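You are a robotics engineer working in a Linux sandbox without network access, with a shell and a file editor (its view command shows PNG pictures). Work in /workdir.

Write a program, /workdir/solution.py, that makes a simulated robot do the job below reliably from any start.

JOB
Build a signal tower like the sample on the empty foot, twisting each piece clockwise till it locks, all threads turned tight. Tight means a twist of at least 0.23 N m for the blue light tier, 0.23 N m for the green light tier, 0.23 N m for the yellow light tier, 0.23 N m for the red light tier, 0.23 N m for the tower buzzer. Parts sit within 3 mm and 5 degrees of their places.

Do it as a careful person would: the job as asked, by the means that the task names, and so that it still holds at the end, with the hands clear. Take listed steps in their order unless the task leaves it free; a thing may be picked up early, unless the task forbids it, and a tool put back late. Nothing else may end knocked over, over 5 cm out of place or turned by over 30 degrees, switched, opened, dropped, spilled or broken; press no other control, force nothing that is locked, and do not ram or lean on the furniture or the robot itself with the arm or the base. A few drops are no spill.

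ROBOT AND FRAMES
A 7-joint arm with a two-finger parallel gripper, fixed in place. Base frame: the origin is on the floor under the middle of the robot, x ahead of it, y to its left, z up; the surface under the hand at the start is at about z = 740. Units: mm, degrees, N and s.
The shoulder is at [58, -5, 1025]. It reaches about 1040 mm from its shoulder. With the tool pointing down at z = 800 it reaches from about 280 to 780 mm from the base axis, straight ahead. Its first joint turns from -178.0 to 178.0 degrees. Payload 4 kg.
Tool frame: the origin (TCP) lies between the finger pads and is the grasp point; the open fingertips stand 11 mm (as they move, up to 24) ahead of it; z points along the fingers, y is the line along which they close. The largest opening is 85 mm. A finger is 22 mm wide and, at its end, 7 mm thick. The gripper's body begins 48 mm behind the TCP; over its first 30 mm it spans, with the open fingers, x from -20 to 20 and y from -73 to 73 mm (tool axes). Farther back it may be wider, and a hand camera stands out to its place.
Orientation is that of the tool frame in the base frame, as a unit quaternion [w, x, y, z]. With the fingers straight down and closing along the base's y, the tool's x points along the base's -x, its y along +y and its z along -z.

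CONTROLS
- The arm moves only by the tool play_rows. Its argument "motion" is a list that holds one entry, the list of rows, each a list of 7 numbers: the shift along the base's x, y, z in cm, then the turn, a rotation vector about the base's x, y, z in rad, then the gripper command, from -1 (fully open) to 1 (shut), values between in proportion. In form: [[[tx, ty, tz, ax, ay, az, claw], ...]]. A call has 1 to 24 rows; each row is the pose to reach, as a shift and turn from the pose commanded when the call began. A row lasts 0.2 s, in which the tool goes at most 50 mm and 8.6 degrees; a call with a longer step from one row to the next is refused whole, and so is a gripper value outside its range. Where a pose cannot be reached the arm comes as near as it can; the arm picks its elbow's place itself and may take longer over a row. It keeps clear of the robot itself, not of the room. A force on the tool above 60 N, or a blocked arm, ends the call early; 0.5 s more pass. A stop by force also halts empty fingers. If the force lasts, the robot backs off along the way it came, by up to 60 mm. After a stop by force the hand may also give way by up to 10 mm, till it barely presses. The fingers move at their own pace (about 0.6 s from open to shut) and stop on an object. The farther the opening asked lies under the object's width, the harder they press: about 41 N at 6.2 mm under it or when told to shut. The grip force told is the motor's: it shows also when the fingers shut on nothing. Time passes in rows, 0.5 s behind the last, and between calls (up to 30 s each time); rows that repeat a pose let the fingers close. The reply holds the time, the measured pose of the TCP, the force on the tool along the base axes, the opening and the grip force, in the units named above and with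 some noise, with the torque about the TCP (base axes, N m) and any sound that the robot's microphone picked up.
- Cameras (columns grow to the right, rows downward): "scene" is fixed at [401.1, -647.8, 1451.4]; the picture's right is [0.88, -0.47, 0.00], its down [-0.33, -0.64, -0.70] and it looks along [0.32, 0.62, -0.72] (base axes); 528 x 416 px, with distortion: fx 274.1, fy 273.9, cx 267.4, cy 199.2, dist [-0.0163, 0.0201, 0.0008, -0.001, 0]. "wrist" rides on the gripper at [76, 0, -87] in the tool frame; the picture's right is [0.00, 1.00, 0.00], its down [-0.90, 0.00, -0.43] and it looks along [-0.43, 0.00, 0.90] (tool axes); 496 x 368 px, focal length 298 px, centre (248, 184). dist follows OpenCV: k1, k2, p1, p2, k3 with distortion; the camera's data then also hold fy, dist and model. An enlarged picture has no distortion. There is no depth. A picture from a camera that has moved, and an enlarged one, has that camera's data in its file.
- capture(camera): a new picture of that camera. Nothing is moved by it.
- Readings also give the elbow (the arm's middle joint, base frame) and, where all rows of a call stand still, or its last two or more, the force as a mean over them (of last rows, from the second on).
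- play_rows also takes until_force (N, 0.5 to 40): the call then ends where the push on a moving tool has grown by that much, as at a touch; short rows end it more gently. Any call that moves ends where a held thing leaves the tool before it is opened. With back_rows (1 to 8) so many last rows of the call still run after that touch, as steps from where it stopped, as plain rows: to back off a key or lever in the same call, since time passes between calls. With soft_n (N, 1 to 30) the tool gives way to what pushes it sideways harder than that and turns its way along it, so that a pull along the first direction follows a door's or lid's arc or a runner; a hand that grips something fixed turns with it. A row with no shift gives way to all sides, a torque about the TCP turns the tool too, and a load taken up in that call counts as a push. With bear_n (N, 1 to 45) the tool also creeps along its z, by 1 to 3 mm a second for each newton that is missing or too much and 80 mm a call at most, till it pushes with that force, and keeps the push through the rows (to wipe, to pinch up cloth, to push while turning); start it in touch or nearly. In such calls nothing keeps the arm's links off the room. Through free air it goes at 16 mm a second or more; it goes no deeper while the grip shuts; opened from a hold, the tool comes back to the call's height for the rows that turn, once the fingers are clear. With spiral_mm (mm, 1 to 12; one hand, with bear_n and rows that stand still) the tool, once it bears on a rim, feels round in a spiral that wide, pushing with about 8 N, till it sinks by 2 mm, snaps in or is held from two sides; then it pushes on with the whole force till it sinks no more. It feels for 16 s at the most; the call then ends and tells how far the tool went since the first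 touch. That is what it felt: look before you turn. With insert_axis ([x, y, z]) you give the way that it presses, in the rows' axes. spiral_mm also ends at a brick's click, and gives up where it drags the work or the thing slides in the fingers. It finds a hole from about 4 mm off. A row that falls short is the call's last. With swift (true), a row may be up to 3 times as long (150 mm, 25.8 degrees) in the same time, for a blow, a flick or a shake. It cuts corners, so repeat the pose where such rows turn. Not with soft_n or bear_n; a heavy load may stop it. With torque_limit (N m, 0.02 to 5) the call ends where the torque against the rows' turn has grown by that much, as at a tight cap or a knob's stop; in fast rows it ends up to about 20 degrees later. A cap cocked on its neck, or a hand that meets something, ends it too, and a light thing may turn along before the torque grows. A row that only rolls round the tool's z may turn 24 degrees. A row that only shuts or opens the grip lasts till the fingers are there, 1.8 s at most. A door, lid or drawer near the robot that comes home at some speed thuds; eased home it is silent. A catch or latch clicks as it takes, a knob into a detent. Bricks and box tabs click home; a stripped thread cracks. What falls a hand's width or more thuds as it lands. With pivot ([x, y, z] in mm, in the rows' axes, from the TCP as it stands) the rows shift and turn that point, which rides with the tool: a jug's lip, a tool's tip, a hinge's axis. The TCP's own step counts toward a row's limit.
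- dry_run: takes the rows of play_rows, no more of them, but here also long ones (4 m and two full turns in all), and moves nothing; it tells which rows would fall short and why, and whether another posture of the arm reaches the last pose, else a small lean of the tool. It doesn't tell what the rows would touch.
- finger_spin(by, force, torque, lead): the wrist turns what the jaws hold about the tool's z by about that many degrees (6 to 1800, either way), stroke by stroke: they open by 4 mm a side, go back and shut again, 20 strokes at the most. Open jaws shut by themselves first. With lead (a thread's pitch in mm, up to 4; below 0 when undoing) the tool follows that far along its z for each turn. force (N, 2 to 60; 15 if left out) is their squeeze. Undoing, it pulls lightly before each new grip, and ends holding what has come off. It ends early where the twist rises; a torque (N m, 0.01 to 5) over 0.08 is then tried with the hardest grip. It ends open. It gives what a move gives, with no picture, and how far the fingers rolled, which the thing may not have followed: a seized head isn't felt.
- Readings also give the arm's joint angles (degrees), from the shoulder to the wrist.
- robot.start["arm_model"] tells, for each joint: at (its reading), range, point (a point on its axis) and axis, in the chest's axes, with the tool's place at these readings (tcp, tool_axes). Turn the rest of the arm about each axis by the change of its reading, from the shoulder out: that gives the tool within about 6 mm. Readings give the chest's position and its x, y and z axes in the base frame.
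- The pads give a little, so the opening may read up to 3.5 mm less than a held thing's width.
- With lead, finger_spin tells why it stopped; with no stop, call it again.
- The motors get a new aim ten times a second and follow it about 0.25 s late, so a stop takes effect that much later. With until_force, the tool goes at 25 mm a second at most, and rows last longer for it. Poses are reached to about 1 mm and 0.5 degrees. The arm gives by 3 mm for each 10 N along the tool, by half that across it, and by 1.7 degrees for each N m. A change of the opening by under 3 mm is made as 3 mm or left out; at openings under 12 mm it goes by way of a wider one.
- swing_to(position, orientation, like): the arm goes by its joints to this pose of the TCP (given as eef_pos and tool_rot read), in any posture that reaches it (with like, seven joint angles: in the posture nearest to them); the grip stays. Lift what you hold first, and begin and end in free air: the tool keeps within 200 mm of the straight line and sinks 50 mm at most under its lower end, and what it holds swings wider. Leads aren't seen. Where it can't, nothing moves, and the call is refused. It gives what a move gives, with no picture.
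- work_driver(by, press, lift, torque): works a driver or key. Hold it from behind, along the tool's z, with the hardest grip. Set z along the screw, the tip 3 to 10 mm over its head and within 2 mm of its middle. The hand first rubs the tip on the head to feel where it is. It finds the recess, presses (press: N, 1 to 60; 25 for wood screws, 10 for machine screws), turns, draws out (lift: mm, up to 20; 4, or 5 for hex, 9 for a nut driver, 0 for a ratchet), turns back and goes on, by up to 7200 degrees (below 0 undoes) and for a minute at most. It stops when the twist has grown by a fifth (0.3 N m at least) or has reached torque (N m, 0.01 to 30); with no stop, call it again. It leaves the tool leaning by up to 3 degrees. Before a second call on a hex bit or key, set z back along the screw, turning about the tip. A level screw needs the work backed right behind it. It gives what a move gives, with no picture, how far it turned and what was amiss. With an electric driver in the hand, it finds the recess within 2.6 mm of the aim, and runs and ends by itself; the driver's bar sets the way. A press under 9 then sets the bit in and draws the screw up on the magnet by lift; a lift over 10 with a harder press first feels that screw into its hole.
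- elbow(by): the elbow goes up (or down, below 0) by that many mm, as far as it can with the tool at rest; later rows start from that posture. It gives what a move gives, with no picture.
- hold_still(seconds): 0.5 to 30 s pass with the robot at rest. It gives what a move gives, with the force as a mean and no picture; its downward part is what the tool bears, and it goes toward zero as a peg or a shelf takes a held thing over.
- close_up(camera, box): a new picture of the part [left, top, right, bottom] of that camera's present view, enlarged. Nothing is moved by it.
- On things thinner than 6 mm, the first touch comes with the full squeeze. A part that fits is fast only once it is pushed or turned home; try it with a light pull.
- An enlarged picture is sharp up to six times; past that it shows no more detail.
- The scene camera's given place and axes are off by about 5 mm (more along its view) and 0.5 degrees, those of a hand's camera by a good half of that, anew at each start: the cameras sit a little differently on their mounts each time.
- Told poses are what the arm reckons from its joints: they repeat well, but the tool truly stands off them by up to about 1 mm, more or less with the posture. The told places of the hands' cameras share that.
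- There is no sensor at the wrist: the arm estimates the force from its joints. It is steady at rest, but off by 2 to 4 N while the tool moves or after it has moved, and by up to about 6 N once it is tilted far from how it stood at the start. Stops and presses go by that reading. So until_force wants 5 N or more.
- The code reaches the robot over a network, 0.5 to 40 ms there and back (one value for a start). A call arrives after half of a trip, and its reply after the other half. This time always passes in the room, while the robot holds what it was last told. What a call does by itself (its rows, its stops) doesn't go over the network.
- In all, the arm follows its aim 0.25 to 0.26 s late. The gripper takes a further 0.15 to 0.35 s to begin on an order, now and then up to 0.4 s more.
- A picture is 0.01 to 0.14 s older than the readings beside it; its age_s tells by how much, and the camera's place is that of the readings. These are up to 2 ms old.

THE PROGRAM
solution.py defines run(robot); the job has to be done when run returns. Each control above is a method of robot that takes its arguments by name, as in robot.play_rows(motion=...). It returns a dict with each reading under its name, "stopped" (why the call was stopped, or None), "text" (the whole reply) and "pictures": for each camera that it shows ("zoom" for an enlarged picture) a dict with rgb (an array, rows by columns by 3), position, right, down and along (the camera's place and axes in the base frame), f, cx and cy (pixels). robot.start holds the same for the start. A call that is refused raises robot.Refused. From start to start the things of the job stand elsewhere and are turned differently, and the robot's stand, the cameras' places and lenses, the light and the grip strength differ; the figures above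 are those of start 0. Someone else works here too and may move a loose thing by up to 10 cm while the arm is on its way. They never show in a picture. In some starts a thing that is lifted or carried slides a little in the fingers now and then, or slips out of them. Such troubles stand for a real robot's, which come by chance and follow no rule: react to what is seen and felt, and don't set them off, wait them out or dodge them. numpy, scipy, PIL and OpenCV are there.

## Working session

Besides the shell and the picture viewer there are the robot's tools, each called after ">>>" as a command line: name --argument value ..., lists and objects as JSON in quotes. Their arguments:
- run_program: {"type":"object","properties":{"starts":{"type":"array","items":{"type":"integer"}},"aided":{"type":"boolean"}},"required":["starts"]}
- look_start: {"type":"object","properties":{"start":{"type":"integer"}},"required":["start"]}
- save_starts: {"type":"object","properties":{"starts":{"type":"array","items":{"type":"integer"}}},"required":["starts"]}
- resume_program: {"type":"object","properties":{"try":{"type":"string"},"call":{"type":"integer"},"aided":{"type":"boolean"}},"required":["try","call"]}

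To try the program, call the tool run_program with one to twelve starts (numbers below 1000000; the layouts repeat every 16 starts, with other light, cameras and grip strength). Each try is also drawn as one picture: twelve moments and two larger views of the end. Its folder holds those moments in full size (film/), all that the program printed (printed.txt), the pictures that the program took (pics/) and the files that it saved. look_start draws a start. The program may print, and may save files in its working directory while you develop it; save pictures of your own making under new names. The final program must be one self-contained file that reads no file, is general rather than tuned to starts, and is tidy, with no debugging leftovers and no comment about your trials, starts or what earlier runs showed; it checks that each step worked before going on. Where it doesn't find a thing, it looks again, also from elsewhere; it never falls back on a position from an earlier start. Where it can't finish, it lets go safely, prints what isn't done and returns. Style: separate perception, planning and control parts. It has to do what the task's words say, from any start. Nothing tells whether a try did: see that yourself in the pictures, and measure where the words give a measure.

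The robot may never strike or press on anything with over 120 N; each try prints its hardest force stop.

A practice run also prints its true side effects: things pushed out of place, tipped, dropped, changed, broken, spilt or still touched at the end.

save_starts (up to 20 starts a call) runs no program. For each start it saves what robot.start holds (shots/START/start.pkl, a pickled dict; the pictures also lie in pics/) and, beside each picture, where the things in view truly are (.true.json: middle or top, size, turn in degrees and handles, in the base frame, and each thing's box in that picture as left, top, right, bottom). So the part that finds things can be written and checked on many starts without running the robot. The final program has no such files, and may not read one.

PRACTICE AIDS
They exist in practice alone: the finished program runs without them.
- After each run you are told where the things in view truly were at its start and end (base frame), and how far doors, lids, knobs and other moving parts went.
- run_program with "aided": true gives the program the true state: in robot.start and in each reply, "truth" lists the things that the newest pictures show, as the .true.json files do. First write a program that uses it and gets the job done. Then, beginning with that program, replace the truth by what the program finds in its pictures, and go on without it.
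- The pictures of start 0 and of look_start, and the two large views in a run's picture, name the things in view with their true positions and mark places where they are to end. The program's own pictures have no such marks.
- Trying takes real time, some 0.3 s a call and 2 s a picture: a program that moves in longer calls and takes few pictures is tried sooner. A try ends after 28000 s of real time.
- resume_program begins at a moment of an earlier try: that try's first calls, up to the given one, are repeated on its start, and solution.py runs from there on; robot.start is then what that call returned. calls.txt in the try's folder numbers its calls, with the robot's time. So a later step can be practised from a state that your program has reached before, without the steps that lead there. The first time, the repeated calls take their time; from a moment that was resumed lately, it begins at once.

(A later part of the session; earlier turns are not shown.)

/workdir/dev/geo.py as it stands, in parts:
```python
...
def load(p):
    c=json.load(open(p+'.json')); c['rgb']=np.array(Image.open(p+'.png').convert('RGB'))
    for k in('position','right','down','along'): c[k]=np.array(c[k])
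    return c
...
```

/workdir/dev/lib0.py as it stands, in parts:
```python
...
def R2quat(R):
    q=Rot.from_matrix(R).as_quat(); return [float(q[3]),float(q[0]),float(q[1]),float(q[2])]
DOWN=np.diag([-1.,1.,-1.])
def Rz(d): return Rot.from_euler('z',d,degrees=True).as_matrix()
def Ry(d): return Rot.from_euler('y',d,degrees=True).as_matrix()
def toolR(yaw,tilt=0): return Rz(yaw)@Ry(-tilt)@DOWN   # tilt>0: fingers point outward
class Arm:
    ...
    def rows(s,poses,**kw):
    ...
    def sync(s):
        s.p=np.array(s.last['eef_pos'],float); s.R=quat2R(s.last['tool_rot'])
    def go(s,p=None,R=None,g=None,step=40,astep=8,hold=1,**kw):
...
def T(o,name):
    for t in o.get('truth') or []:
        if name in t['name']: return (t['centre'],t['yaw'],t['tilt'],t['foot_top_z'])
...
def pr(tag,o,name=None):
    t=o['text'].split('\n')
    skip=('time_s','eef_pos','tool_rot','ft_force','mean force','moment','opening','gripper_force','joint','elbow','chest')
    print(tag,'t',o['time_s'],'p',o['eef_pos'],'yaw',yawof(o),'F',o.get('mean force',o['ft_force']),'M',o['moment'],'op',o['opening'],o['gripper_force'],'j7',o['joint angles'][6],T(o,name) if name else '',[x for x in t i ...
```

```bash
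cd /workdir; cat $(ls -d runs/* | tail -1)/printed.txt | cut -c1-330
```

```text
hover t 2.5 p [566.0, -130.1, 880.1] yaw -0.0 F [1.2, 1.3, -0.3] M [-0.37, 0.27, -0.11] op 85.3 0.1 j7 163.6  []
down t 4.5 p [566.1, -129.5, 766.5] yaw -0.0 F [1.4, 0.7, -0.3] M [0.12, 0.33, 0.05] op 85.3 0.1 j7 158.0  []
grip t 6.4 p [566.0, -129.5, 766.6] yaw -0.0 F [1.85, 0.79, -0.46] M [0.08, 0.44, 0.04] op 50.0 40.6 j7 158.0 ([566.0, -130.0, 762.0], 157.0, 0, [740.0, 784.0]) []
up t 8.1 p [566.1, -129.6, 853.9] yaw -0.0 F [2.1, 2.9, -1.3] M [-0.34, 0.41, -0.23] op 50.0 40.9 j7 162.6 ([566.0, -130.0, 849.0], 157.0, 0, [827.0, 871.0]) []
over t 9.9 p [647.7, -30.2, 853.5] yaw 0.1 F [1.6, -0.4, -2.0] M [-0.07, 0.27, 0.05] op 50.0 40.3 j7 156.5  []
over t 11.4 p [648.1, -29.9, 822.0] yaw 0.1 F [1.01, 0.58, -0.65] M [-0.17, 0.21, 0.05] op 50.0 40.9 j7 155.4  []
([648.0, -30.0, 817.0], 157.0, 0, [795.0, 839.0])
touch t 13.7 p [647.8, -29.8, 813.1] yaw 0.1 F [2.2, -0.2, -0.3] M [0.08, 0.39, -0.09] op 50.0 40.4 j7 155.2 ([648.0, -30.0, 808.0], 157.0, 0, [786.0, 830.0]) ["stopped in row 8: the force on the tool changed by as much as was asked; the commanded pose now lies on the row's line, as far along as the tool got"]
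([648.0, -30.0, 808.0], 157.0, 0, [786.0, 830.0])
bear t 15.2 p [647.8, -29.8, 813.1] yaw 0.1 F [-0.93, -0.51, 8.55] M [0.15, 0.5, -0.1] op 50.0 40.8 j7 155.2 ([648.0, -30.0, 808.0], 157.0, 0, [786.0, 830.0]) []
([648.0, -30.0, 808.0], 157.0, 0, [786.0, 830.0])
turn t 16.6 p [647.8, -29.8, 812.9] yaw -9.9 F [-0.23, 0.57, 7.6] M [-0.06, 0.5, 0.02] op 50.0 40.5 j7 146.2 ([648.0, -30.0, 808.0], 147.0, 0, [786.0, 830.0]) []
      ([648.0, -30.0, 808.0], 147.0, 0, [786.0, 830.0])
turn t 18.0 p [647.8, -29.7, 812.6] yaw -20.0 F [-0.12, 0.68, 6.62] M [-0.15, 0.4, 0.12] op 50.0 40.7 j7 137.3 ([648.0, -30.0, 808.0], 136.0, 0, [786.0, 830.0]) []
      ([648.0, -30.0, 808.0], 136.0, 0, [786.0, 830.0])
turn t 19.4 p [647.8, -29.5, 812.4] yaw -30.1 F [-0.38, 1.79, 7.6] M [-0.16, 0.39, -0.04] op 50.0 40.4 j7 128.3 ([648.0, -30.0, 808.0], 126.0, 0, [786.0, 830.0]) []
      ([648.0, -30.0, 808.0], 126.0, 0, [786.0, 830.0])
turn t 20.7 p [647.8, -29.5, 812.2] yaw -40.1 F [-0.52, 0.78, 7.29] M [-0.16, 0.35, -0.03] op 50.0 40.5 j7 119.5 ([648.0, -30.0, 807.0], 116.0, 0, [785.0, 829.0]) []
      ([648.0, -30.0, 807.0], 116.0, 0, [785.0, 829.0])
turn t 22.1 p [647.9, -29.5, 811.9] yaw -50.1 F [-1.47, 0.75, 7.09] M [-0.18, 0.37, -0.08] op 50.0 40.4 j7 110.7 ([648.0, -30.0, 807.0], 106.0, 0, [785.0, 829.0]) []
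      ([648.0, -30.0, 807.0], 106.0, 0, [785.0, 829.0])
turn t 23.9 p [647.9, -29.5, 811.5] yaw -60.0 F [-1.0, 1.72, 7.4] M [-0.25, 0.51, 0.14] op 50.0 41.0 j7 102.1 ([648.0, -30.0, 807.0], 96.0, 0, [785.0, 829.0]) []
      ([648.0, -30.0, 807.0], 96.0, 0, [785.0, 829.0])
turn t 25.3 p [647.9, -29.5, 811.3] yaw -69.8 F [-0.56, 1.32, 7.64] M [-0.12, 0.39, 0.15] op 50.0 40.2 j7 93.6 ([648.0, -30.0, 807.0], 87.0, 0, [785.0, 829.0]) []
      ([648.0, -30.0, 807.0], 87.0, 0, [785.0, 829.0])
turn t 26.6 p [647.9, -29.5, 811.1] yaw -79.7 F [-0.57, 2.25, 8.11] M [-0.35, 0.41, 0.34] op 50.0 40.4 j7 85.1 ([648.0, -30.0, 807.0], 77.0, 0, [784.0, 829.0]) []
      ([648.0, -30.0, 807.0], 77.0, 0, [784.0, 829.0])
turn t 28.0 p [647.8, -29.6, 811.2] yaw -89.5 F [-1.35, 0.07, 6.93] M [0.0, 0.13, 0.26] op 50.0 40.3 j7 76.6 ([648.0, -30.0, 806.0], 67.0, 0, [784.0, 828.0]) []
      ([648.0, -30.0, 806.0], 67.0, 0, [784.0, 828.0])
turn t 28.9 p [648.1, -28.5, 811.4] yaw -90.5 F [0.9, 1.9, -0.3] M [0.02, 0.06, -0.26] op 50.0 39.4 j7 75.6 ([648.0, -30.0, 806.0], 70.0, 0, [784.0, 828.0]) ['stopped in row 2: the torque grew by the amount asked; the commanded pose is now the measured one']
      ([648.0, -30.0, 806.0], 70.0, 0, [784.0, 828.0])
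still t 30.5 p [648.1, -28.5, 811.4] yaw -90.5 F [0.98, 2.74, -0.54] M [0.01, 0.07, -0.29] op 50.0 40.2 j7 75.6 ([648.0, -30.0, 806.0], 70.0, 0, [784.0, 828.0]) []
open t 32.4 p [648.4, -29.8, 811.2] yaw -90.0 F [0.82, 1.16, -1.18] M [0.07, 0.22, -0.1] op 85.3 0.1 j7 76.2 ([648.0, -30.0, 806.0], 70.0, 0, [784.0, 828.0]) []
up t 33.8 p [648.4, -30.4, 903.8] yaw -90.0 F [0.3, 0.6, -2.4] M [-0.18, 0.08, 0.01] op 85.3 0.0 j7 78.8 ([648.0, -30.0, 806.0], 70.0, 0, [784.0, 828.0]) []
([648.0, -30.0, 806.0], 70.0, 0, [784.0, 828.0])
hover t 36.9 p [607.8, 118.2, 879.8] yaw 0.7 F [1.6, 0.6, -1.3] M [-0.02, 0.14, 0.0] op 85.3 0.0 j7 142.3  []
down t 38.9 p [607.2, 118.0, 766.5] yaw 0.6 F [1.4, 5.1, -0.9] M [-0.68, 0.19, -0.06] op 85.3 0.1 j7 137.2  []
grip t 41.0 p [607.9, 118.2, 766.9] yaw 0.6 F [0.78, 3.53, -0.68] M [-0.42, 0.26, -0.11] op 50.0 39.2 j7 137.2 ([609.0, 118.0, 762.0], 22.0, 0, [740.0, 784.0]) []
up t 43.1 p [608.1, 117.6, 891.8] yaw 0.6 F [1.8, 3.1, -2.1] M [-0.46, 0.27, -0.14] op 50.0 38.7 j7 142.6 ([609.0, 117.0, 887.0], 22.0, 0, [865.0, 909.0]) []
over t 45.1 p [647.8, -31.1, 891.7] yaw 0.6 F [1.1, 0.6, -1.3] M [0.02, 0.1, -0.05] op 50.0 39.0 j7 159.7  []
over t 46.6 p [647.9, -31.0, 859.6] yaw 0.6 F [1.94, -0.59, -0.56] M [0.17, 0.4, 0.01] op 50.0 38.5 j7 158.0  []
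([649.0, -31.0, 855.0], 22.0, 0, [833.0, 877.0])
touch t 48.8 p [647.5, -29.8, 851.6] yaw 0.6 F [1.2, 0.4, 0.7] M [-0.04, 0.37, -0.09] op 50.0 38.2 j7 157.6 ([648.0, -30.0, 847.0], 20.0, 0, [824.0, 869.0]) ["stopped in row 8: the force on the tool changed by as much as was asked; the commanded pose now lies on the row's line, as far along as the tool got"]
([648.0, -30.0, 847.0], 20.0, 0, [824.0, 869.0])
bear t 50.3 p [647.6, -29.9, 851.5] yaw 0.7 F [-2.23, 1.73, 8.13] M [-0.04, 0.47, -0.09] op 50.0 39.2 j7 157.7 ([648.0, -30.0, 847.0], 20.0, 0, [824.0, 869.0]) []
([648.0, -30.0, 847.0], 20.0, 0, [824.0, 869.0])
turn t 52.1 p [647.6, -29.8, 851.3] yaw -9.3 F [-2.99, 3.32, 7.65] M [-0.31, 0.21, 0.07] op 50.0 39.3 j7 148.7 ([648.0, -30.0, 846.0], 10.0, 0, [824.0, 868.0]) []
      ([648.0, -30.0, 846.0], 10.0, 0, [824.0, 868.0])
turn t 53.5 p [647.6, -29.7, 851.1] yaw -19.2 F [-3.67, 2.18, 7.61] M [0.0, 0.03, -0.02] op 50.0 38.5 j7 140.0 ([648.0, -30.0, 846.0], 0.0, 0, [824.0, 868.0]) []
      ([648.0, -30.0, 846.0], 0.0, 0, [824.0, 868.0])
turn t 54.9 p [647.7, -29.6, 850.7] yaw -29.5 F [-0.48, 3.28, 6.92] M [-0.18, 0.4, 0.08] op 50.0 38.5 j7 130.8 ([648.0, -30.0, 846.0], -10.0, 0, [824.0, 868.0]) []
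      ([648.0, -30.0, 846.0], -10.0, 0, [824.0, 868.0])
turn t 56.2 p [647.8, -29.5, 850.5] yaw -39.2 F [-1.42, 2.88, 7.63] M [-0.23, 0.23, 0.05] op 50.0 38.3 j7 122.2 ([648.0, -30.0, 846.0], -20.0, 0, [824.0, 868.0]) []
      ([648.0, -30.0, 846.0], -20.0, 0, [824.0, 868.0])
turn t 57.6 p [647.8, -29.5, 850.3] yaw -49.5 F [-1.45, 1.25, 7.3] M [0.26, 0.33, 0.11] op 50.0 38.2 j7 113.1 ([648.0, -30.0, 845.0], -30.0, 0, [823.0, 868.0]) []
      ([648.0, -30.0, 845.0], -30.0, 0, [823.0, 868.0])
turn t 59.0 p [647.8, -29.4, 850.0] yaw -59.5 F [-0.59, 3.14, 6.25] M [-0.19, 0.62, 0.19] op 50.0 38.9 j7 104.3 ([648.0, -30.0, 845.0], -40.0, 0, [823.0, 867.0]) []
      ([648.0, -30.0, 845.0], -40.0, 0, [823.0, 867.0])
turn t 60.4 p [647.9, -29.3, 849.8] yaw -69.3 F [-1.01, 2.31, 8.56] M [0.06, 0.46, 0.14] op 50.0 39.2 j7 95.8 ([648.0, -30.0, 845.0], -50.0, 0, [823.0, 867.0]) []
      ([648.0, -30.0, 845.0], -50.0, 0, [823.0, 867.0])
turn t 61.8 p [647.9, -29.3, 849.6] yaw -78.9 F [-1.05, 2.57, 5.92] M [-0.26, 0.41, 0.2] op 50.0 38.9 j7 87.4 ([648.0, -30.0, 845.0], -59.0, 0, [823.0, 867.0]) []
      ([648.0, -30.0, 845.0], -59.0, 0, [823.0, 867.0])
turn t 63.1 p [648.0, -29.2, 849.5] yaw -89.0 F [-1.8, 2.98, 7.05] M [-0.17, 0.38, 0.28] op 50.0 39.0 j7 78.6 ([648.0, -30.0, 845.0], -69.0, 0, [822.0, 867.0]) []
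      ([648.0, -30.0, 845.0], -69.0, 0, [822.0, 867.0])
turn t 64.2 p [648.2, -28.3, 849.6] yaw -93.4 F [1.1, 3.4, 0.3] M [-0.26, 0.19, -0.16] op 50.0 38.7 j7 74.7 ([648.0, -30.0, 845.0], -70.0, 0, [822.0, 867.0]) ['stopped in row 3: the torque grew by the amount asked; the commanded pose is now the measured one']
      ([648.0, -30.0, 845.0], -70.0, 0, [822.0, 867.0])
still t 65.8 p [648.2, -28.4, 849.6] yaw -93.4 F [1.3, 3.68, 0.19] M [-0.27, 0.15, -0.16] op 50.0 38.9 j7 74.7 ([648.0, -30.0, 845.0], -70.0, 0, [822.0, 867.0]) []
open t 67.7 p [648.1, -29.3, 849.4] yaw -93.2 F [2.42, 0.97, -0.84] M [0.05, 0.35, -0.07] op 85.3 0.1 j7 74.8 ([648.0, -30.0, 845.0], -70.0, 0, [822.0, 867.0]) []
up t 69.2 p [647.8, -30.8, 941.6] yaw -93.2 F [1.7, 0.6, -2.4] M [-0.07, 0.32, 0.06] op 85.3 0.0 j7 77.4 ([648.0, -30.0, 845.0], -70.0, 0, [822.0, 867.0]) []
([648.0, -30.0, 845.0], -70.0, 0, [822.0, 867.0])
```

```bash
cd /workdir; cat > dev/e4.py <<'EOF'
def run(robot):
    a=Arm(robot)
    F=[648,-30]
    z=784
    for name,(x,y) in [('blue',(566,-130))]:
        o=a.go([x,y,880],toolR(0),g=-1); pr('hover',o)
        o=a.go([x,y,767],step=20); pr('down',o)
        o=a.go(g=1,hold=3); pr('grip',o,name)
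        o=a.go([x,y,z+70],step=20); pr('up',o,name)
        o=a.go([*F,z+70],step=30); pr('over',o)
        o=a.go([*F,z+38],step=20,hold=3); pr('over',o)
        o=a.go([*F,z+20],step=2,hold=0,until_force=8); pr('touch',o,name)
        R0=a.R
        o=a.rows([(a.p,R0,1)]*3+[(a.p,Rz(-5*j)@R0,1) for j in range(1,16)],bear_n=8); pr('turn',o,name)
        p=a.p.copy()
        for k in list(range(76,104))+list(range(105,135,3)):
            o=a.rows([(p,Rz(-k)@R0,1)]*4)
            o2=robot.capture(camera='wrist'); o['truth']=o2['truth'];pr('turn %d'%k,o,name)
        for k in list(range(131,110,-1)):
            o=a.rows([(p,Rz(-k)@R0,1)]*4)
            o2=robot.capture(camera='wrist'); o['truth']=o2['truth'];pr('back %d'%k,o,name)
        o=a.go(g=-1,hold=3); pr('open',o,name)
        o=a.go([*F,z+120]); pr('up',o,name)
        o=robot.capture(camera='wrist'); print(T(o,name))
        z+=38
EOF
cat dev/lib0.py dev/e4.py > solution.py
```

```text
(no output)
```

>>> run_program --starts '[0]' --aided true

```text
start 0: the program ran to its end; ended at 103 s after 129 calls; force stops 0; side effects: none; picture: runs/006_start0/film.png
truly, at the start (base frame, mm): blue light tier middle [566.0, -130.0, 762.0], turned 157.0 degrees; green light tier middle [608.0, 119.0, 762.0], turned 22.0 degrees; yellow light tier middle [666.0, -373.0, 762.0], turned 163.0 degrees; red light tier middle [716.0, 66.0, 762.0], turned 69.0 degrees; tower buzzer middle [784.0, -12.0, 754.0], turned -173.0 degrees
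truly, at the end (base frame, mm): blue light tier middle [648.0, -30.0, 807.0], turned 85.0 degrees; green light tier middle [608.0, 119.0, 762.0], turned 22.0 degrees; yellow light tier middle [666.0, -373.0, 762.0], turned 163.0 degrees; red light tier middle [716.0, 66.0, 762.0], turned 69.0 degrees; tower buzzer middle [784.0, -12.0, 754.0], turned -173.0 degrees; white light tier middle [628.0, -280.0, 762.0], turned -90.0 degrees
[-0.16, 0.56, -0.45] op 49.7 39.0 j7 47.6 ([648.0, -30.0, 806.0], 73.0, 0, [784.0, 829.0]) []
back 122 t 83.6 p [646.1, -32.8, 811.8] yaw -122.9 F [-6.64, -1.95, 10.09] M [-0.14, 0.52, -0.37] op 49.7 39.3 j7 48.3 ([648.0, -30.0, 806.0], 74.0, 0, [784.0, 829.0]) []
back 121 t 85.0 p [646.2, -32.9, 812.0] yaw -121.8 F [-5.3, -2.46, 8.84] M [0.06, 0.38, -0.4] op 49.7 39.1 j7 49.3 ([648.0, -30.0, 806.0], 75.0, 0, [784.0, 829.0]) []
back 120 t 86.4 p [646.2, -33.0, 812.0] yaw -120.9 F [-4.65, -1.92, 8.63] M [-0.14, 0.54, -0.29] op 49.7 39.0 j7 50.1 ([648.0, -30.0, 806.0], 76.0, 0, [784.0, 829.0]) []
back 119 t 87.7 p [646.3, -33.0, 812.0] yaw -119.7 F [-5.35, -2.63, 9.86] M [-0.06, 0.52, -0.25] op 49.7 39.4 j7 51.1 ([648.0, -30.0, 807.0], 77.0, 0, [784.0, 829.0]) []
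back 118 t 89.1 p [646.3, -33.0, 812.0] yaw -118.7 F [-4.84, -1.6, 9.36] M [0.09, 0.42, -0.16] op 49.7 39.1 j7 51.9 ([648.0, -30.0, 807.0], 78.0, 0, [784.0, 829.0]) []
back 117 t 90.5 p [646.4, -33.1, 812.1] yaw -117.7 F [-5.44, -1.61, 8.11] M [0.01, 0.31, -0.15] op 49.7 38.4 j7 52.8 ([648.0, -30.0, 807.0], 79.0, 0, [784.0, 829.0]) []
back 116 t 91.9 p [646.4, -33.1, 812.1] yaw -116.8 F [-4.41, -2.12, 7.46] M [-0.17, 0.54, -0.22] op 49.7 39.3 j7 53.6 ([648.0, -30.0, 807.0], 80.0, 0, [784.0, 829.0]) []
back 115 t 93.3 p [646.5, -33.1, 812.1] yaw -115.7 F [-3.15, -2.44, 6.73] M [-0.06, 0.66, -0.2] op 49.7 39.0 j7 54.5 ([648.0, -30.0, 807.0], 81.0, 0, [784.0, 829.0]) []
back 114 t 94.6 p [646.5, -33.1, 812.1] yaw -114.7 F [-3.61, -3.43, 7.15] M [0.02, 0.62, -0.23] op 49.7 38.4 j7 55.3 ([648.0, -30.0, 807.0], 82.0, 0, [785.0, 829.0]) []
back 113 t 96.0 p [646.6, -33.2, 812.2] yaw -113.7 F [-3.98, -2.24, 8.05] M [-0.02, 0.62, -0.22] op 49.7 38.4 j7 56.2 ([648.0, -30.0, 807.0], 83.0, 0, [785.0, 829.0]) []
back 112 t 97.4 p [646.7, -33.2, 812.2] yaw -112.8 F [-4.09, -0.87, 8.26] M [-0.34, 0.57, -0.23] op 49.7 38.7 j7 57.1 ([648.0, -30.0, 807.0], 84.0, 0, [785.0, 829.0]) []
back 111 t 98.8 p [646.7, -33.2, 812.2] yaw -111.8 F [-4.38, -1.45, 8.44] M [-0.12, 0.52, -0.19] op 49.7 38.8 j7 58.0 ([648.0, -30.0, 807.0], 85.0, 0, [785.0, 829.0]) []
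open t 101.2 p [646.7, -33.2, 812.2] yaw -111.8 F [1.66, 1.04, -0.4] M [-0.15, 0.43, -0.09] op 85.3 0.2 j7 58.0 ([648.0, -30.0, 807.0], 85.0, 0, [785.0, 829.0]) []
up t 102.5 p [647.6, -29.9, 899.9] yaw -111.2 F [1.6, 1.3, -1.0] M [-0.08, 0.23, -0.05] op 85.3 0.0 j7 60.2 ([648.0, -30.0, 807.0], 85.0, 0, [785.0, 829.0]) []
([648.0, -30.0, 807.0], 85.0, 0, [785.0, 829.0])
```

```bash
cd /workdir; cat $(ls -d runs/* | tail -1)/printed.txt | sed -e 's/ t [0-9.]* p/ p/; s/j7 [-0-9.]*//; s/, \[7[0-9.]*, 8[0-9.]*\])/)/' | cut -c1-230
```

```text
hover p [566.4, -130.1, 879.4] yaw -0.0 F [1.2, 1.2, -0.5] M [-0.33, 0.24, -0.12] op 85.3 0.1   []
down p [566.0, -129.4, 766.4] yaw 0.1 F [1.2, 0.4, -0.4] M [0.12, 0.29, 0.03] op 85.3 0.1   []
grip p [566.1, -129.5, 766.8] yaw 0.1 F [1.07, 0.44, -0.63] M [0.16, 0.26, 0.06] op 50.0 39.9  ([566.0, -130.0, 762.0], 157.0, 0, [740.0, 784.0]) []
up p [566.1, -129.6, 854.2] yaw 0.1 F [2.2, 1.6, -0.4] M [0.02, 0.2, -0.07] op 50.0 40.3  ([566.0, -130.0, 849.0], 157.0, 0, [827.0, 871.0]) []
over p [647.9, -29.5, 853.8] yaw 0.1 F [2.9, -1.4, -0.6] M [0.05, 0.37, 0.01] op 50.0 39.7   []
over p [648.2, -29.7, 821.9] yaw 0.1 F [2.21, 0.26, -1.88] M [-0.11, 0.44, 0.02] op 50.0 40.3   []
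touch p [647.8, -29.9, 813.5] yaw 0.1 F [1.8, 0.4, -0.6] M [0.1, 0.44, -0.03] op 50.0 39.4  ([648.0, -30.0, 808.0], 157.0, 0) ["stopped in row 6: the force on the tool changed by as much as was asked; the commanded pose now lies o
turn p [647.9, -29.5, 811.6] yaw -74.8 F [-0.8, -0.1, 5.5] M [-0.05, 0.28, 0.26] op 50.0 40.5  ([648.0, -30.0, 807.0], 82.0, 0) []
turn 76 p [647.9, -29.5, 811.5] yaw -75.8 F [-0.39, 0.41, 6.19] M [-0.17, 0.38, 0.3] op 50.0 40.6  ([648.0, -30.0, 807.0], 81.0, 0) []
turn 77 p [647.9, -29.5, 811.5] yaw -76.8 F [-0.16, 0.6, 5.81] M [-0.16, 0.42, 0.32] op 50.0 40.0  ([648.0, -30.0, 807.0], 80.0, 0) []
turn 78 p [647.9, -29.5, 811.5] yaw -77.5 F [1.25, 1.28, 5.33] M [-0.18, 0.53, 0.32] op 50.0 40.1  ([648.0, -30.0, 807.0], 79.0, 0) []
turn 79 p [647.9, -29.5, 811.5] yaw -78.7 F [0.51, 0.21, 4.69] M [-0.03, 0.44, 0.34] op 50.0 39.4  ([648.0, -30.0, 807.0], 78.0, 0) []
turn 80 p [647.9, -29.5, 811.4] yaw -79.7 F [-0.4, 0.19, 4.75] M [-0.07, 0.28, 0.28] op 50.0 40.2  ([648.0, -30.0, 807.0], 77.0, 0) []
turn 81 p [647.9, -29.4, 811.4] yaw -80.8 F [-0.87, 0.69, 5.09] M [-0.09, 0.28, 0.15] op 50.0 39.7  ([648.0, -30.0, 806.0], 76.0, 0) []
turn 82 p [647.9, -29.4, 811.4] yaw -81.5 F [-1.07, 0.66, 4.98] M [-0.08, 0.21, 0.18] op 50.0 39.6  ([648.0, -30.0, 806.0], 75.0, 0) []
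turn 83 p [647.9, -29.4, 811.4] yaw -82.6 F [-0.75, 0.6, 4.46] M [-0.05, 0.26, 0.15] op 50.0 40.2  ([648.0, -30.0, 806.0], 74.0, 0) []
turn 84 p [647.9, -29.4, 811.4] yaw -83.7 F [0.05, 2.19, 4.74] M [-0.21, 0.33, 0.11] op 50.0 40.0  ([648.0, -30.0, 806.0], 73.0, 0) []
turn 85 p [647.9, -29.4, 811.3] yaw -84.6 F [0.32, 2.7, 5.17] M [-0.24, 0.42, 0.13] op 50.0 39.6  ([648.0, -30.0, 806.0], 72.0, 0) []
turn 86 p [647.9, -29.4, 811.3] yaw -85.7 F [1.77, 3.68, 4.71] M [-0.39, 0.53, 0.14] op 50.0 39.8  ([648.0, -30.0, 806.0], 71.0, 0) []
turn 87 p [647.9, -29.4, 811.3] yaw -86.7 F [1.52, 3.6, 5.38] M [-0.42, 0.51, 0.15] op 50.0 39.3  ([648.0, -30.0, 806.0], 70.0, 0) []
turn 88 p [647.9, -29.4, 811.3] yaw -87.8 F [1.51, 3.4, 5.76] M [-0.42, 0.59, 0.11] op 50.0 40.3  ([648.0, -30.0, 806.0], 69.0, 0) []
turn 89 p [647.9, -29.3, 811.2] yaw -88.8 F [1.23, 3.2, 5.93] M [-0.36, 0.53, 0.16] op 50.0 40.3  ([648.0, -30.0, 806.0], 68.0, 0) []
turn 90 p [647.9, -29.3, 811.2] yaw -89.8 F [0.82, 1.99, 6.44] M [-0.15, 0.47, 0.24] op 50.0 39.7  ([648.0, -30.0, 806.0], 67.0, 0) []
turn 91 p [647.9, -29.3, 811.2] yaw -90.4 F [0.96, 1.69, 5.93] M [-0.16, 0.55, 0.4] op 50.0 40.0  ([648.0, -30.0, 806.0], 67.0, 0) []
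turn 92 p [647.9, -29.3, 811.2] yaw -90.5 F [1.02, 1.28, 5.88] M [-0.14, 0.52, 0.77] op 50.0 39.6  ([648.0, -30.0, 806.0], 67.0, 0) []
turn 93 p [647.9, -29.2, 811.2] yaw -91.0 F [1.35, 1.14, 5.79] M [-0.19, 0.57, 1.11] op 50.0 40.7  ([648.0, -30.0, 806.0], 67.0, 0) []
turn 94 p [647.9, -29.0, 811.2] yaw -92.1 F [0.85, 2.08, 5.7] M [-0.41, 0.48, 0.99] op 50.0 39.9  ([648.0, -30.0, 806.0], 67.0, 0) []
turn 95 p [647.9, -29.0, 811.3] yaw -93.1 F [-1.74, 1.95, 5.91] M [-0.31, 0.33, 1.0] op 50.0 39.4  ([648.0, -30.0, 806.0], 67.0, 0) []
turn 96 p [648.0, -29.2, 811.3] yaw -94.1 F [-2.39, 1.68, 5.95] M [-0.28, 0.23, 0.98] op 50.0 39.9  ([648.0, -30.0, 806.0], 67.0, 0) []
turn 97 p [647.9, -29.6, 811.4] yaw -95.6 F [-0.94, 1.43, 6.48] M [-0.27, 0.31, 0.99] op 49.7 39.6  ([648.0, -30.0, 806.0], 67.0, 0) []
turn 98 p [648.0, -29.7, 811.5] yaw -96.4 F [-0.63, 0.45, 5.99] M [-0.13, 0.3, 1.0] op 49.7 39.2  ([648.0, -30.0, 806.0], 67.0, 0) []
turn 99 p [647.9, -30.0, 811.5] yaw -97.7 F [0.19, 0.2, 6.99] M [-0.05, 0.5, 0.85] op 49.7 39.2  ([648.0, -30.0, 806.0], 67.0, 0) []
turn 100 p [647.7, -30.2, 811.6] yaw -98.9 F [-0.67, 0.55, 6.79] M [-0.11, 0.4, 0.8] op 49.7 38.5  ([648.0, -30.0, 806.0], 67.0, 0) []
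turn 101 p [647.7, -30.3, 811.6] yaw -99.7 F [-0.69, -0.69, 6.38] M [0.02, 0.46, 0.83] op 49.1 37.8  ([648.0, -30.0, 806.0], 67.0, 0) []
turn 102 p [647.7, -30.5, 811.7] yaw -100.4 F [-1.85, -1.17, 8.06] M [0.15, 0.42, 0.86] op 49.1 37.7  ([648.0, -30.0, 806.0], 67.0, 0) []
turn 103 p [647.6, -30.7, 811.7] yaw -101.3 F [-2.09, -2.21, 8.74] M [0.18, 0.45, 0.94] op 49.1 37.4  ([648.0, -30.0, 806.0], 67.0, 0) []
turn 105 p [647.6, -30.9, 811.9] yaw -102.9 F [-2.39, -2.49, 8.69] M [0.26, 0.51, 1.08] op 49.1 37.4  ([648.0, -30.0, 806.0], 67.0, 0) []
turn 108 p [647.5, -31.8, 811.9] yaw -106.0 F [-3.25, -2.77, 8.12] M [0.13, 0.49, 1.33] op 49.7 38.0  ([648.0, -30.0, 806.0], 67.0, 0) []
turn 111 p [647.4, -30.6, 811.7] yaw -109.2 F [-3.11, -2.74, 6.48] M [0.0, 0.27, 1.05] op 49.7 39.9  ([648.0, -30.0, 806.0], 67.0, 0) []
turn 114 p [647.8, -30.0, 811.8] yaw -112.3 F [-0.77, -1.61, 7.35] M [0.03, 0.52, 0.95] op 50.0 40.2  ([648.0, -30.0, 806.0], 67.0, 0) []
turn 117 p [647.6, -30.5, 811.7] yaw -115.4 F [-1.13, -0.58, 5.42] M [0.0, 0.41, 0.99] op 50.0 39.4  ([648.0, -30.0, 806.0], 67.0, 0) []
turn 120 p [647.2, -31.1, 811.5] yaw -118.5 F [-2.17, -1.38, 7.96] M [0.13, 0.45, 0.82] op 49.7 39.4  ([648.0, -30.0, 806.0], 67.0, 0) []
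turn 123 p [647.0, -31.4, 811.6] yaw -121.8 F [-3.9, -3.01, 7.08] M [0.23, 0.25, 0.64] op 49.1 38.2  ([648.0, -30.0, 806.0], 67.0, 0) []
turn 126 p [646.8, -31.5, 811.8] yaw -124.3 F [-3.44, -3.11, 7.21] M [0.15, 0.37, 0.79] op 49.1 37.5  ([648.0, -30.0, 806.0], 67.0, 0) []
turn 129 p [646.2, -32.2, 811.9] yaw -126.7 F [-3.34, -2.68, 9.86] M [0.01, 0.56, 1.13] op 49.1 37.5  ([648.0, -30.0, 806.0], 67.0, 0) []
turn 132 p [645.6, -32.6, 811.7] yaw -130.3 F [-6.53, -3.01, 9.29] M [-0.02, 0.35, 0.94] op 49.7 38.9  ([648.0, -30.0, 806.0], 67.0, 0) []
back 131 p [645.7, -32.6, 811.7] yaw -130.3 F [-6.07, -1.08, 8.16] M [-0.32, 0.23, 0.44] op 49.7 39.1  ([648.0, -30.0, 806.0], 67.0, 0) []
back 130 p [645.7, -32.6, 811.7] yaw -130.3 F [-6.46, -0.79, 8.09] M [-0.11, 0.17, -0.07] op 49.7 39.1  ([648.0, -30.0, 806.0], 67.0, 0) []
back 129 p [645.7, -32.6, 811.7] yaw -129.9 F [-6.4, -0.71, 8.45] M [-0.26, 0.18, -0.47] op 49.7 38.9  ([648.0, -30.0, 806.0], 67.0, 0) []
back 128 p [645.8, -32.6, 811.7] yaw -129.0 F [-6.62, -0.95, 8.48] M [-0.04, 0.22, -0.47] op 49.7 39.1  ([648.0, -30.0, 806.0], 68.0, 0) []
back 127 p [645.8, -32.7, 811.7] yaw -127.9 F [-8.68, -1.9, 10.21] M [-0.13, 0.17, -0.44] op 49.7 39.4  ([648.0, -30.0, 806.0], 69.0, 0) []
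back 126 p [645.9, -32.7, 811.8] yaw -126.8 F [-8.56, -1.16, 8.52] M [-0.27, 0.18, -0.47] op 49.7 39.2  ([648.0, -30.0, 806.0], 70.0, 0) []
back 125 p [645.9, -32.7, 811.8] yaw -125.7 F [-6.63, -0.29, 7.93] M [-0.31, 0.5, -0.42] op 49.7 38.7  ([648.0, -30.0, 806.0], 71.0, 0) []
back 124 p [646.0, -32.7, 811.8] yaw -125.0 F [-7.72, -1.82, 8.18] M [-0.01, 0.39, -0.41] op 49.7 38.9  ([648.0, -30.0, 806.0], 72.0, 0) []
back 123 p [646.1, -32.8, 811.8] yaw -123.8 F [-7.28, -2.35, 9.29] M [-0.16, 0.56, -0.45] op 49.7 39.0  ([648.0, -30.0, 806.0], 73.0, 0) []
back 122 p [646.1, -32.8, 811.8] yaw -122.9 F [-6.64, -1.95, 10.09] M [-0.14, 0.52, -0.37] op 49.7 39.3  ([648.0, -30.0, 806.0], 74.0, 0) []
back 121 p [646.2, -32.9, 812.0] yaw -121.8 F [-5.3, -2.46, 8.84] M [0.06, 0.38, -0.4] op 49.7 39.1  ([648.0, -30.0, 806.0], 75.0, 0) []
back 120 p [646.2, -33.0, 812.0] yaw -120.9 F [-4.65, -1.92, 8.63] M [-0.14, 0.54, -0.29] op 49.7 39.0  ([648.0, -30.0, 806.0], 76.0, 0) []
back 119 p [646.3, -33.0, 812.0] yaw -119.7 F [-5.35, -2.63, 9.86] M [-0.06, 0.52, -0.25] op 49.7 39.4  ([648.0, -30.0, 807.0], 77.0, 0) []
back 118 p [646.3, -33.0, 812.0] yaw -118.7 F [-4.84, -1.6, 9.36] M [0.09, 0.42, -0.16] op 49.7 39.1  ([648.0, -30.0, 807.0], 78.0, 0) []
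back 117 p [646.4, -33.1, 812.1] yaw -117.7 F [-5.44, -1.61, 8.11] M [0.01, 0.31, -0.15] op 49.7 38.4  ([648.0, -30.0, 807.0], 79.0, 0) []
back 116 p [646.4, -33.1, 812.1] yaw -116.8 F [-4.41, -2.12, 7.46] M [-0.17, 0.54, -0.22] op 49.7 39.3  ([648.0, -30.0, 807.0], 80.0, 0) []
back 115 p [646.5, -33.1, 812.1] yaw -115.7 F [-3.15, -2.44, 6.73] M [-0.06, 0.66, -0.2] op 49.7 39.0  ([648.0, -30.0, 807.0], 81.0, 0) []
back 114 p [646.5, -33.1, 812.1] yaw -114.7 F [-3.61, -3.43, 7.15] M [0.02, 0.62, -0.23] op 49.7 38.4  ([648.0, -30.0, 807.0], 82.0, 0) []
back 113 p [646.6, -33.2, 812.2] yaw -113.7 F [-3.98, -2.24, 8.05] M [-0.02, 0.62, -0.22] op 49.7 38.4  ([648.0, -30.0, 807.0], 83.0, 0) []
back 112 p [646.7, -33.2, 812.2] yaw -112.8 F [-4.09, -0.87, 8.26] M [-0.34, 0.57, -0.23] op 49.7 38.7  ([648.0, -30.0, 807.0], 84.0, 0) []
back 111 p [646.7, -33.2, 812.2] yaw -111.8 F [-4.38, -1.45, 8.44] M [-0.12, 0.52, -0.19] op 49.7 38.8  ([648.0, -30.0, 807.0], 85.0, 0) []
open p [646.7, -33.2, 812.2] yaw -111.8 F [1.66, 1.04, -0.4] M [-0.15, 0.43, -0.09] op 85.3 0.2  ([648.0, -30.0, 807.0], 85.0, 0) []
up p [647.6, -29.9, 899.9] yaw -111.2 F [1.6, 1.3, -1.0] M [-0.08, 0.23, -0.05] op 85.3 0.0  ([648.0, -30.0, 807.0], 85.0, 0) []
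([648.0, -30.0, 807.0], 85.0, 0)
```

>>> save_starts --starts '[16,17,18,19,20,21,22,23,24,25,26,27,28,29,30,31,101,202,303,404]'

```text
shots/16: start.pkl, pics/000_scene.true.json, pics/000_wrist.true.json
shots/17: start.pkl, pics/000_scene.true.json, pics/000_wrist.true.json
shots/18: start.pkl, pics/000_scene.true.json, pics/000_wrist.true.json
shots/19: start.pkl, pics/000_scene.true.json, pics/000_wrist.true.json
shots/20: start.pkl, pics/000_scene.true.json, pics/000_wrist.true.json
shots/21: start.pkl, pics/000_scene.true.json, pics/000_wrist.true.json
shots/22: start.pkl, pics/000_scene.true.json, pics/000_wrist.true.json
shots/23: start.pkl, pics/000_scene.true.json, pics/000_wrist.true.json
shots/24: start.pkl, pics/000_scene.true.json, pics/000_wrist.true.json
shots/25: start.pkl, pics/000_scene.true.json, pics/000_wrist.true.json
shots/26: start.pkl, pics/000_scene.true.json, pics/000_wrist.true.json
shots/27: start.pkl, pics/000_scene.true.json, pics/000_wrist.true.json
shots/28: start.pkl, pics/000_scene.true.json, pics/000_wrist.true.json
shots/29: start.pkl, pics/000_scene.true.json, pics/000_wrist.true.json
shots/30: start.pkl, pics/000_scene.true.json, pics/000_wrist.true.json
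shots/31: start.pkl, pics/000_scene.true.json, pics/000_wrist.true.json
shots/101: start.pkl, pics/000_scene.true.json, pics/000_wrist.true.json
shots/202: start.pkl, pics/000_scene.true.json, pics/000_wrist.true.json
shots/303: start.pkl, pics/000_scene.true.json, pics/000_wrist.true.json
shots/404: start.pkl, pics/000_scene.true.json, pics/000_wrist.true.json
```

```bash
cd /workdir; python3 -c "
import pickle,json,numpy as np
from PIL import Image
L=list(range(16,32))+[101,202,303,404]
for i in L:
    d=pickle.load(open(f'shots/{i}/start.pkl','rb'))
    t=json.load(open(f'shots/{i}/pics/000_scene.true.json'))
    s=d['pictures']['scene']
    print(i,i%16,d['eef_pos'],s['position'],round(s['f']),s['rgb'].shape,d['pictures']['wrist']['f'],t['things'][0]['centre'],t['things'][0]['yaw'])
ims=[pickle.load(open(f'shots/{i}/start.pkl','rb'))['pictures']['scene']['rgb'] for i in L]
rows=[np.hstack(ims[j*5:j*5+5]) for j in range(4)]
im=Image.fromarray(np.vstack(rows)); im.resize((im.width*3//5,im.height*3//5),Image.LANCZOS).save('pics/m.png')
"
```

```text
16 0 [469.7, 86.0, 1042.4] [ 221.6 -498.5 1451. ] 270 (416, 528, 3) 298.5 [566.0, -130.0, 762.0] 157.0
17 1 [119.8, -444.3, 1055.4] [ 221.   497.2 1292.1] 286 (416, 528, 3) 298.5 [64.0, -631.0, 762.0] 92.0
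18 2 [307.4, 332.5, 1011.6] [ 401.4 -497.1 1452.4] 210 (416, 528, 3) 298.5 [437.0, 5.0, 762.0] -180.0
19 3 [426.4, 171.5, 1032.5] [ 400.5  497.1 1291.9] 253 (416, 528, 3) 298.5 [690.0, -56.0, 762.0] 83.0
20 4 [475.9, -170.2, 1086.3] [ 400.7  497.4 1291.6] 224 (416, 528, 3) 298.5 [785.0, 34.0, 762.0] 157.0
21 5 [441.7, -128.1, 1074.0] [ 400.8  498.  1451.1] 230 (416, 528, 3) 298.5 [684.0, -74.0, 762.0] -153.0
22 6 [408.3, -212.6, 1083.7] [ 400.   647.1 1291.8] 245 (416, 528, 3) 298.5 [839.0, -224.0, 762.0] -69.0
23 7 [461.3, -257.7, 1037.5] [ 219.1 -499.5 1450.5] 194 (416, 528, 3) 298.5 [77.0, -479.0, 762.0] -64.0
24 8 [477.0, -260.7, 1042.8] [ 400.7  646.9 1292.1] 224 (416, 528, 3) 298.5 [664.0, -137.0, 762.0] -91.0
25 9 [419.5, 184.8, 1080.9] [ 401.6  498.1 1451.3] 208 (416, 528, 3) 298.5 [765.0, 23.0, 762.0] 109.0
26 10 [429.0, -82.1, 1091.9] [ 399.9 -646.7 1452.4] 250 (416, 528, 3) 298.5 [641.0, -107.0, 762.0] -71.0
27 11 [441.0, -208.6, 1068.2] [ 402.2  647.7 1292.3] 218 (416, 528, 3) 298.5 [847.0, -90.0, 762.0] -114.0
28 12 [513.2, -92.0, 1064.7] [ 220.7  647.1 1451.9] 281 (416, 528, 3) 298.5 [445.0, -138.0, 762.0] 114.0
29 13 [366.4, -278.0, 1096.0] [ 401.  -497.7 1451.4] 244 (416, 528, 3) 298.5 [610.0, -234.0, 762.0] -180.0
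30 14 [283.1, -329.6, 1065.7] [  50.8 -499.6 1450.5] 239 (416, 528, 3) 298.5 [111.0, -542.0, 762.0] 79.0
31 15 [428.4, 138.4, 1077.4] [ 400.9 -647.3 1451.7] 249 (416, 528, 3) 298.5 [719.0, -286.0, 762.0] 48.0
101 5 [296.3, 408.3, 1037.7] [ 400.5 -496.9 1452.3] 244 (416, 528, 3) 298.5 [684.0, -74.0, 762.0] -153.0
202 10 [337.4, -312.2, 1033.0] [ 401.7  647.5 1292.2] 208 (416, 528, 3) 298.5 [640.0, -107.0, 762.0] -71.0
303 15 [463.9, -333.4, 1025.5] [ 400.3  497.3 1291.5] 209 (416, 528, 3) 298.5 [719.0, -286.0, 762.0] 48.0
404 4 [539.4, 69.2, 1020.4] [ 401.1 -497.8 1291.3] 234 (416, 528, 3) 298.5 [785.0, 34.0, 762.0] 157.0
```

View /workdir/pics/m.png

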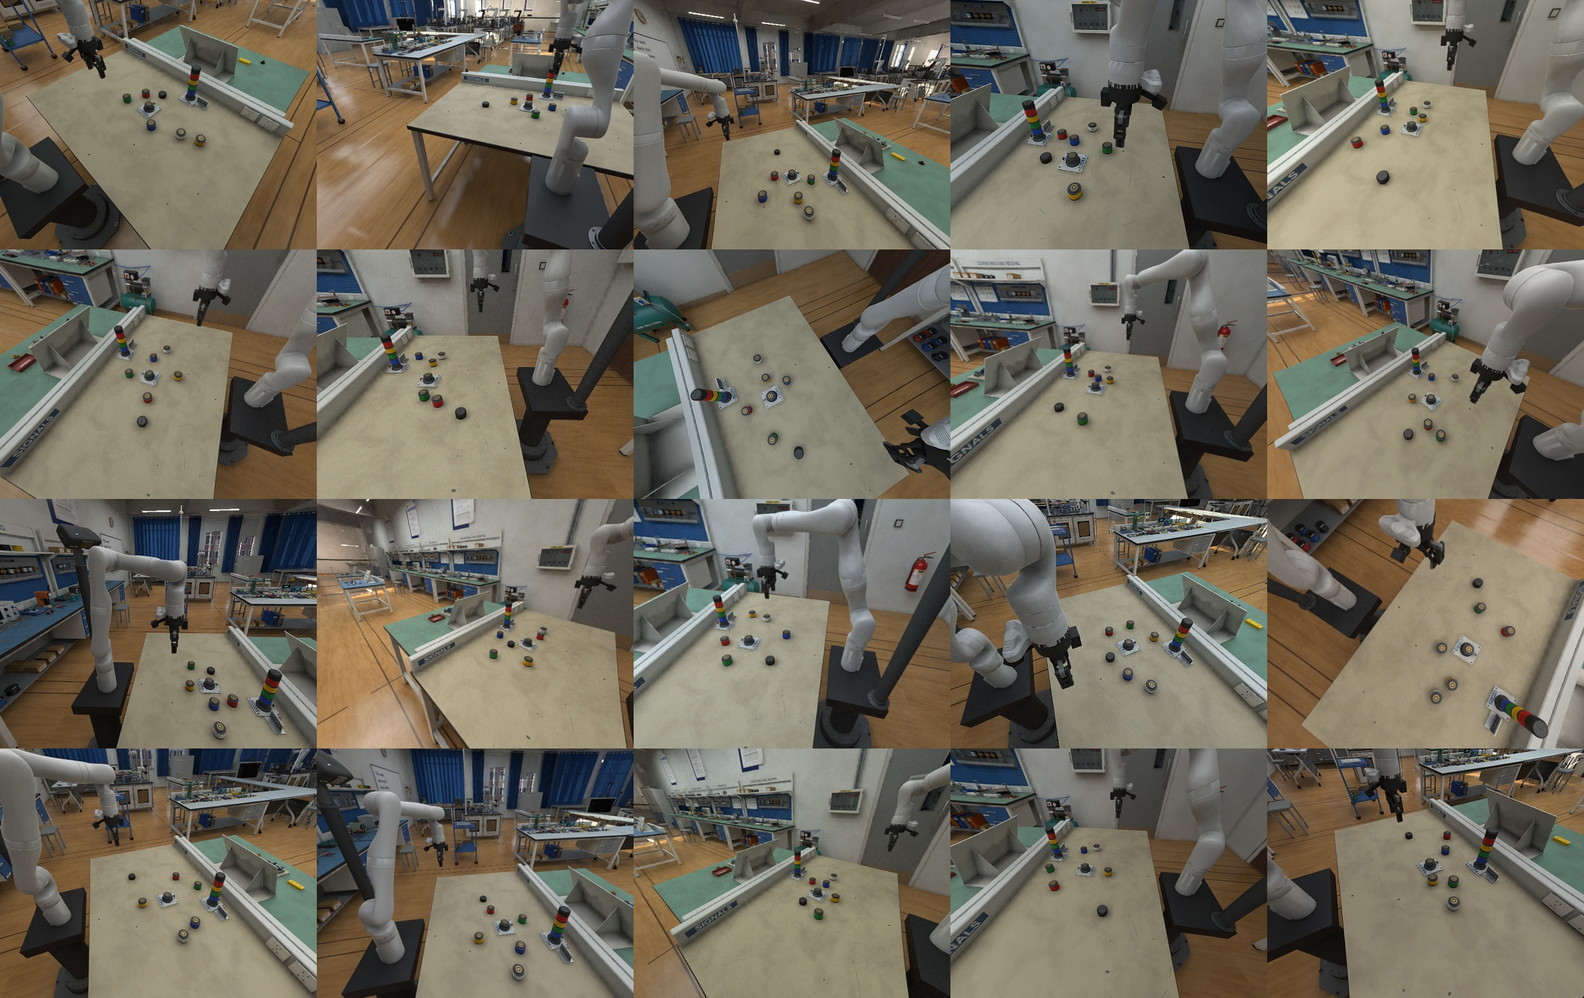

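```bash
cd /workdir; python3 -c "
import pickle,json,numpy as np,glob
for i in sorted(int(p.split('/')[1]) for p in glob.glob('shots/*')):
    s=pickle.load(open(f'shots/{i}/start.pkl','rb'))['pictures']['scene']
    t=json.load(open(f'shots/{i}/pics/000_scene.true.json'))
    P=s['position']+s['along']*(740-s['position'][2])/s['along'][2]
    m=np.mean([x['centre'] for x in t['things']],0)
    print(i,P[:2].round(),round(np.degrees(np.arctan2(P[1],P[0]-60))),round(np.degrees(np.arctan2(m[1],m[0]-60))),end=' | ')
"
cat > dev/e5.py <<'EOF'
def Rout(az,tilt,roll=0): return Rz(az)@Ry(-tilt)@DOWN@Rz(180+roll)
def polar(az,rho,z): return np.array([60+rho*np.cos(np.radians(az)),rho*np.sin(np.radians(az)),z])
def run(robot):
    a=Arm(robot)
    s=robot.start['pictures']['scene']
    P=s['position']+s['along']*(740-s['position'][2])/s['along'][2]
    az=np.degrees(np.arctan2(P[1],P[0]-60))
    print(az)
    first=True
    for daz,rho,z,t in [(0,450,1080,40),(28,450,1080,40),(-28,450,1080,40),(-15,480,1060,75)]:
        p=polar(az+daz,rho,z); R=Rout(az+daz,t)
        if first:
            a.last=robot.swing_to(position=p.tolist(),orientation=R2quat(R),like=[az+daz,15,0,95,0,30,0]); a.sync(); first=False
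            pr('swing',a.last)
        o=a.go(p,R,hold=2); pr('v',o); print(o['joint angles'],o['elbow'])
        o=robot.capture(camera='wrist')
    print(o.keys())
EOF
cat dev/lib0.py dev/e5.py > solution.py
```

```text
0 [722. -38.] -3 -6 | 1 [ 473. -444.] -47 -72 | 2 [530.  17.] 2 8 | 3 [760. -46.] -4 2 | 4 [1047.  164.] 9 3 | 5 [773. 165.] 13 12 | 6 [518.  16.] 2 0 | 7 [ 116. -317.] -80 -82 | 8 [525. 225.] 26 -1 | 9 [639. 160.] 15 19 | 10 [ 683. -151.] -14 2 | 11 [925. -33.] -2 -4 | 12 [ 891. -197.] -13 -8 | 13 [  900. -1004.] -50 -6 | 14 [  61. -498.] -90 -76 | 15 [ 851. -994.] -51 -7 | 16 [ 622. -124.] -12 -6 | 17 [ 511. -353.] -38 -72 | 18 [1048.  884.] 42 8 | 19 [ 543. -318.] -33 2 | 20 [ 583. -146.] -16 -2 | 21 [600. -10.] -1 7 | 22 [ 418. -102.] -16 0 | 23 [  32. -403.] -94 -78 | 24 [ 624. -317.] -29 -5 | 25 [862. -25.] -2 24 | 26 [324. 982.] 75 -2 | 27 [1193. -198.] -10 -9 | 28 [ 458. -359.] -42 -8 | 29 [700. 183.] 16 -6 | 30 [ 199. -406.] -71 -71 | 31 [719. 214.] 18 -2 | 101 [610. 853.] 57 12 | 202 [ 990. -207.] -13 -2 | 303 [ 481. -120.] -16 -7 | 404 [638. -31.] -3 -2 | 
```

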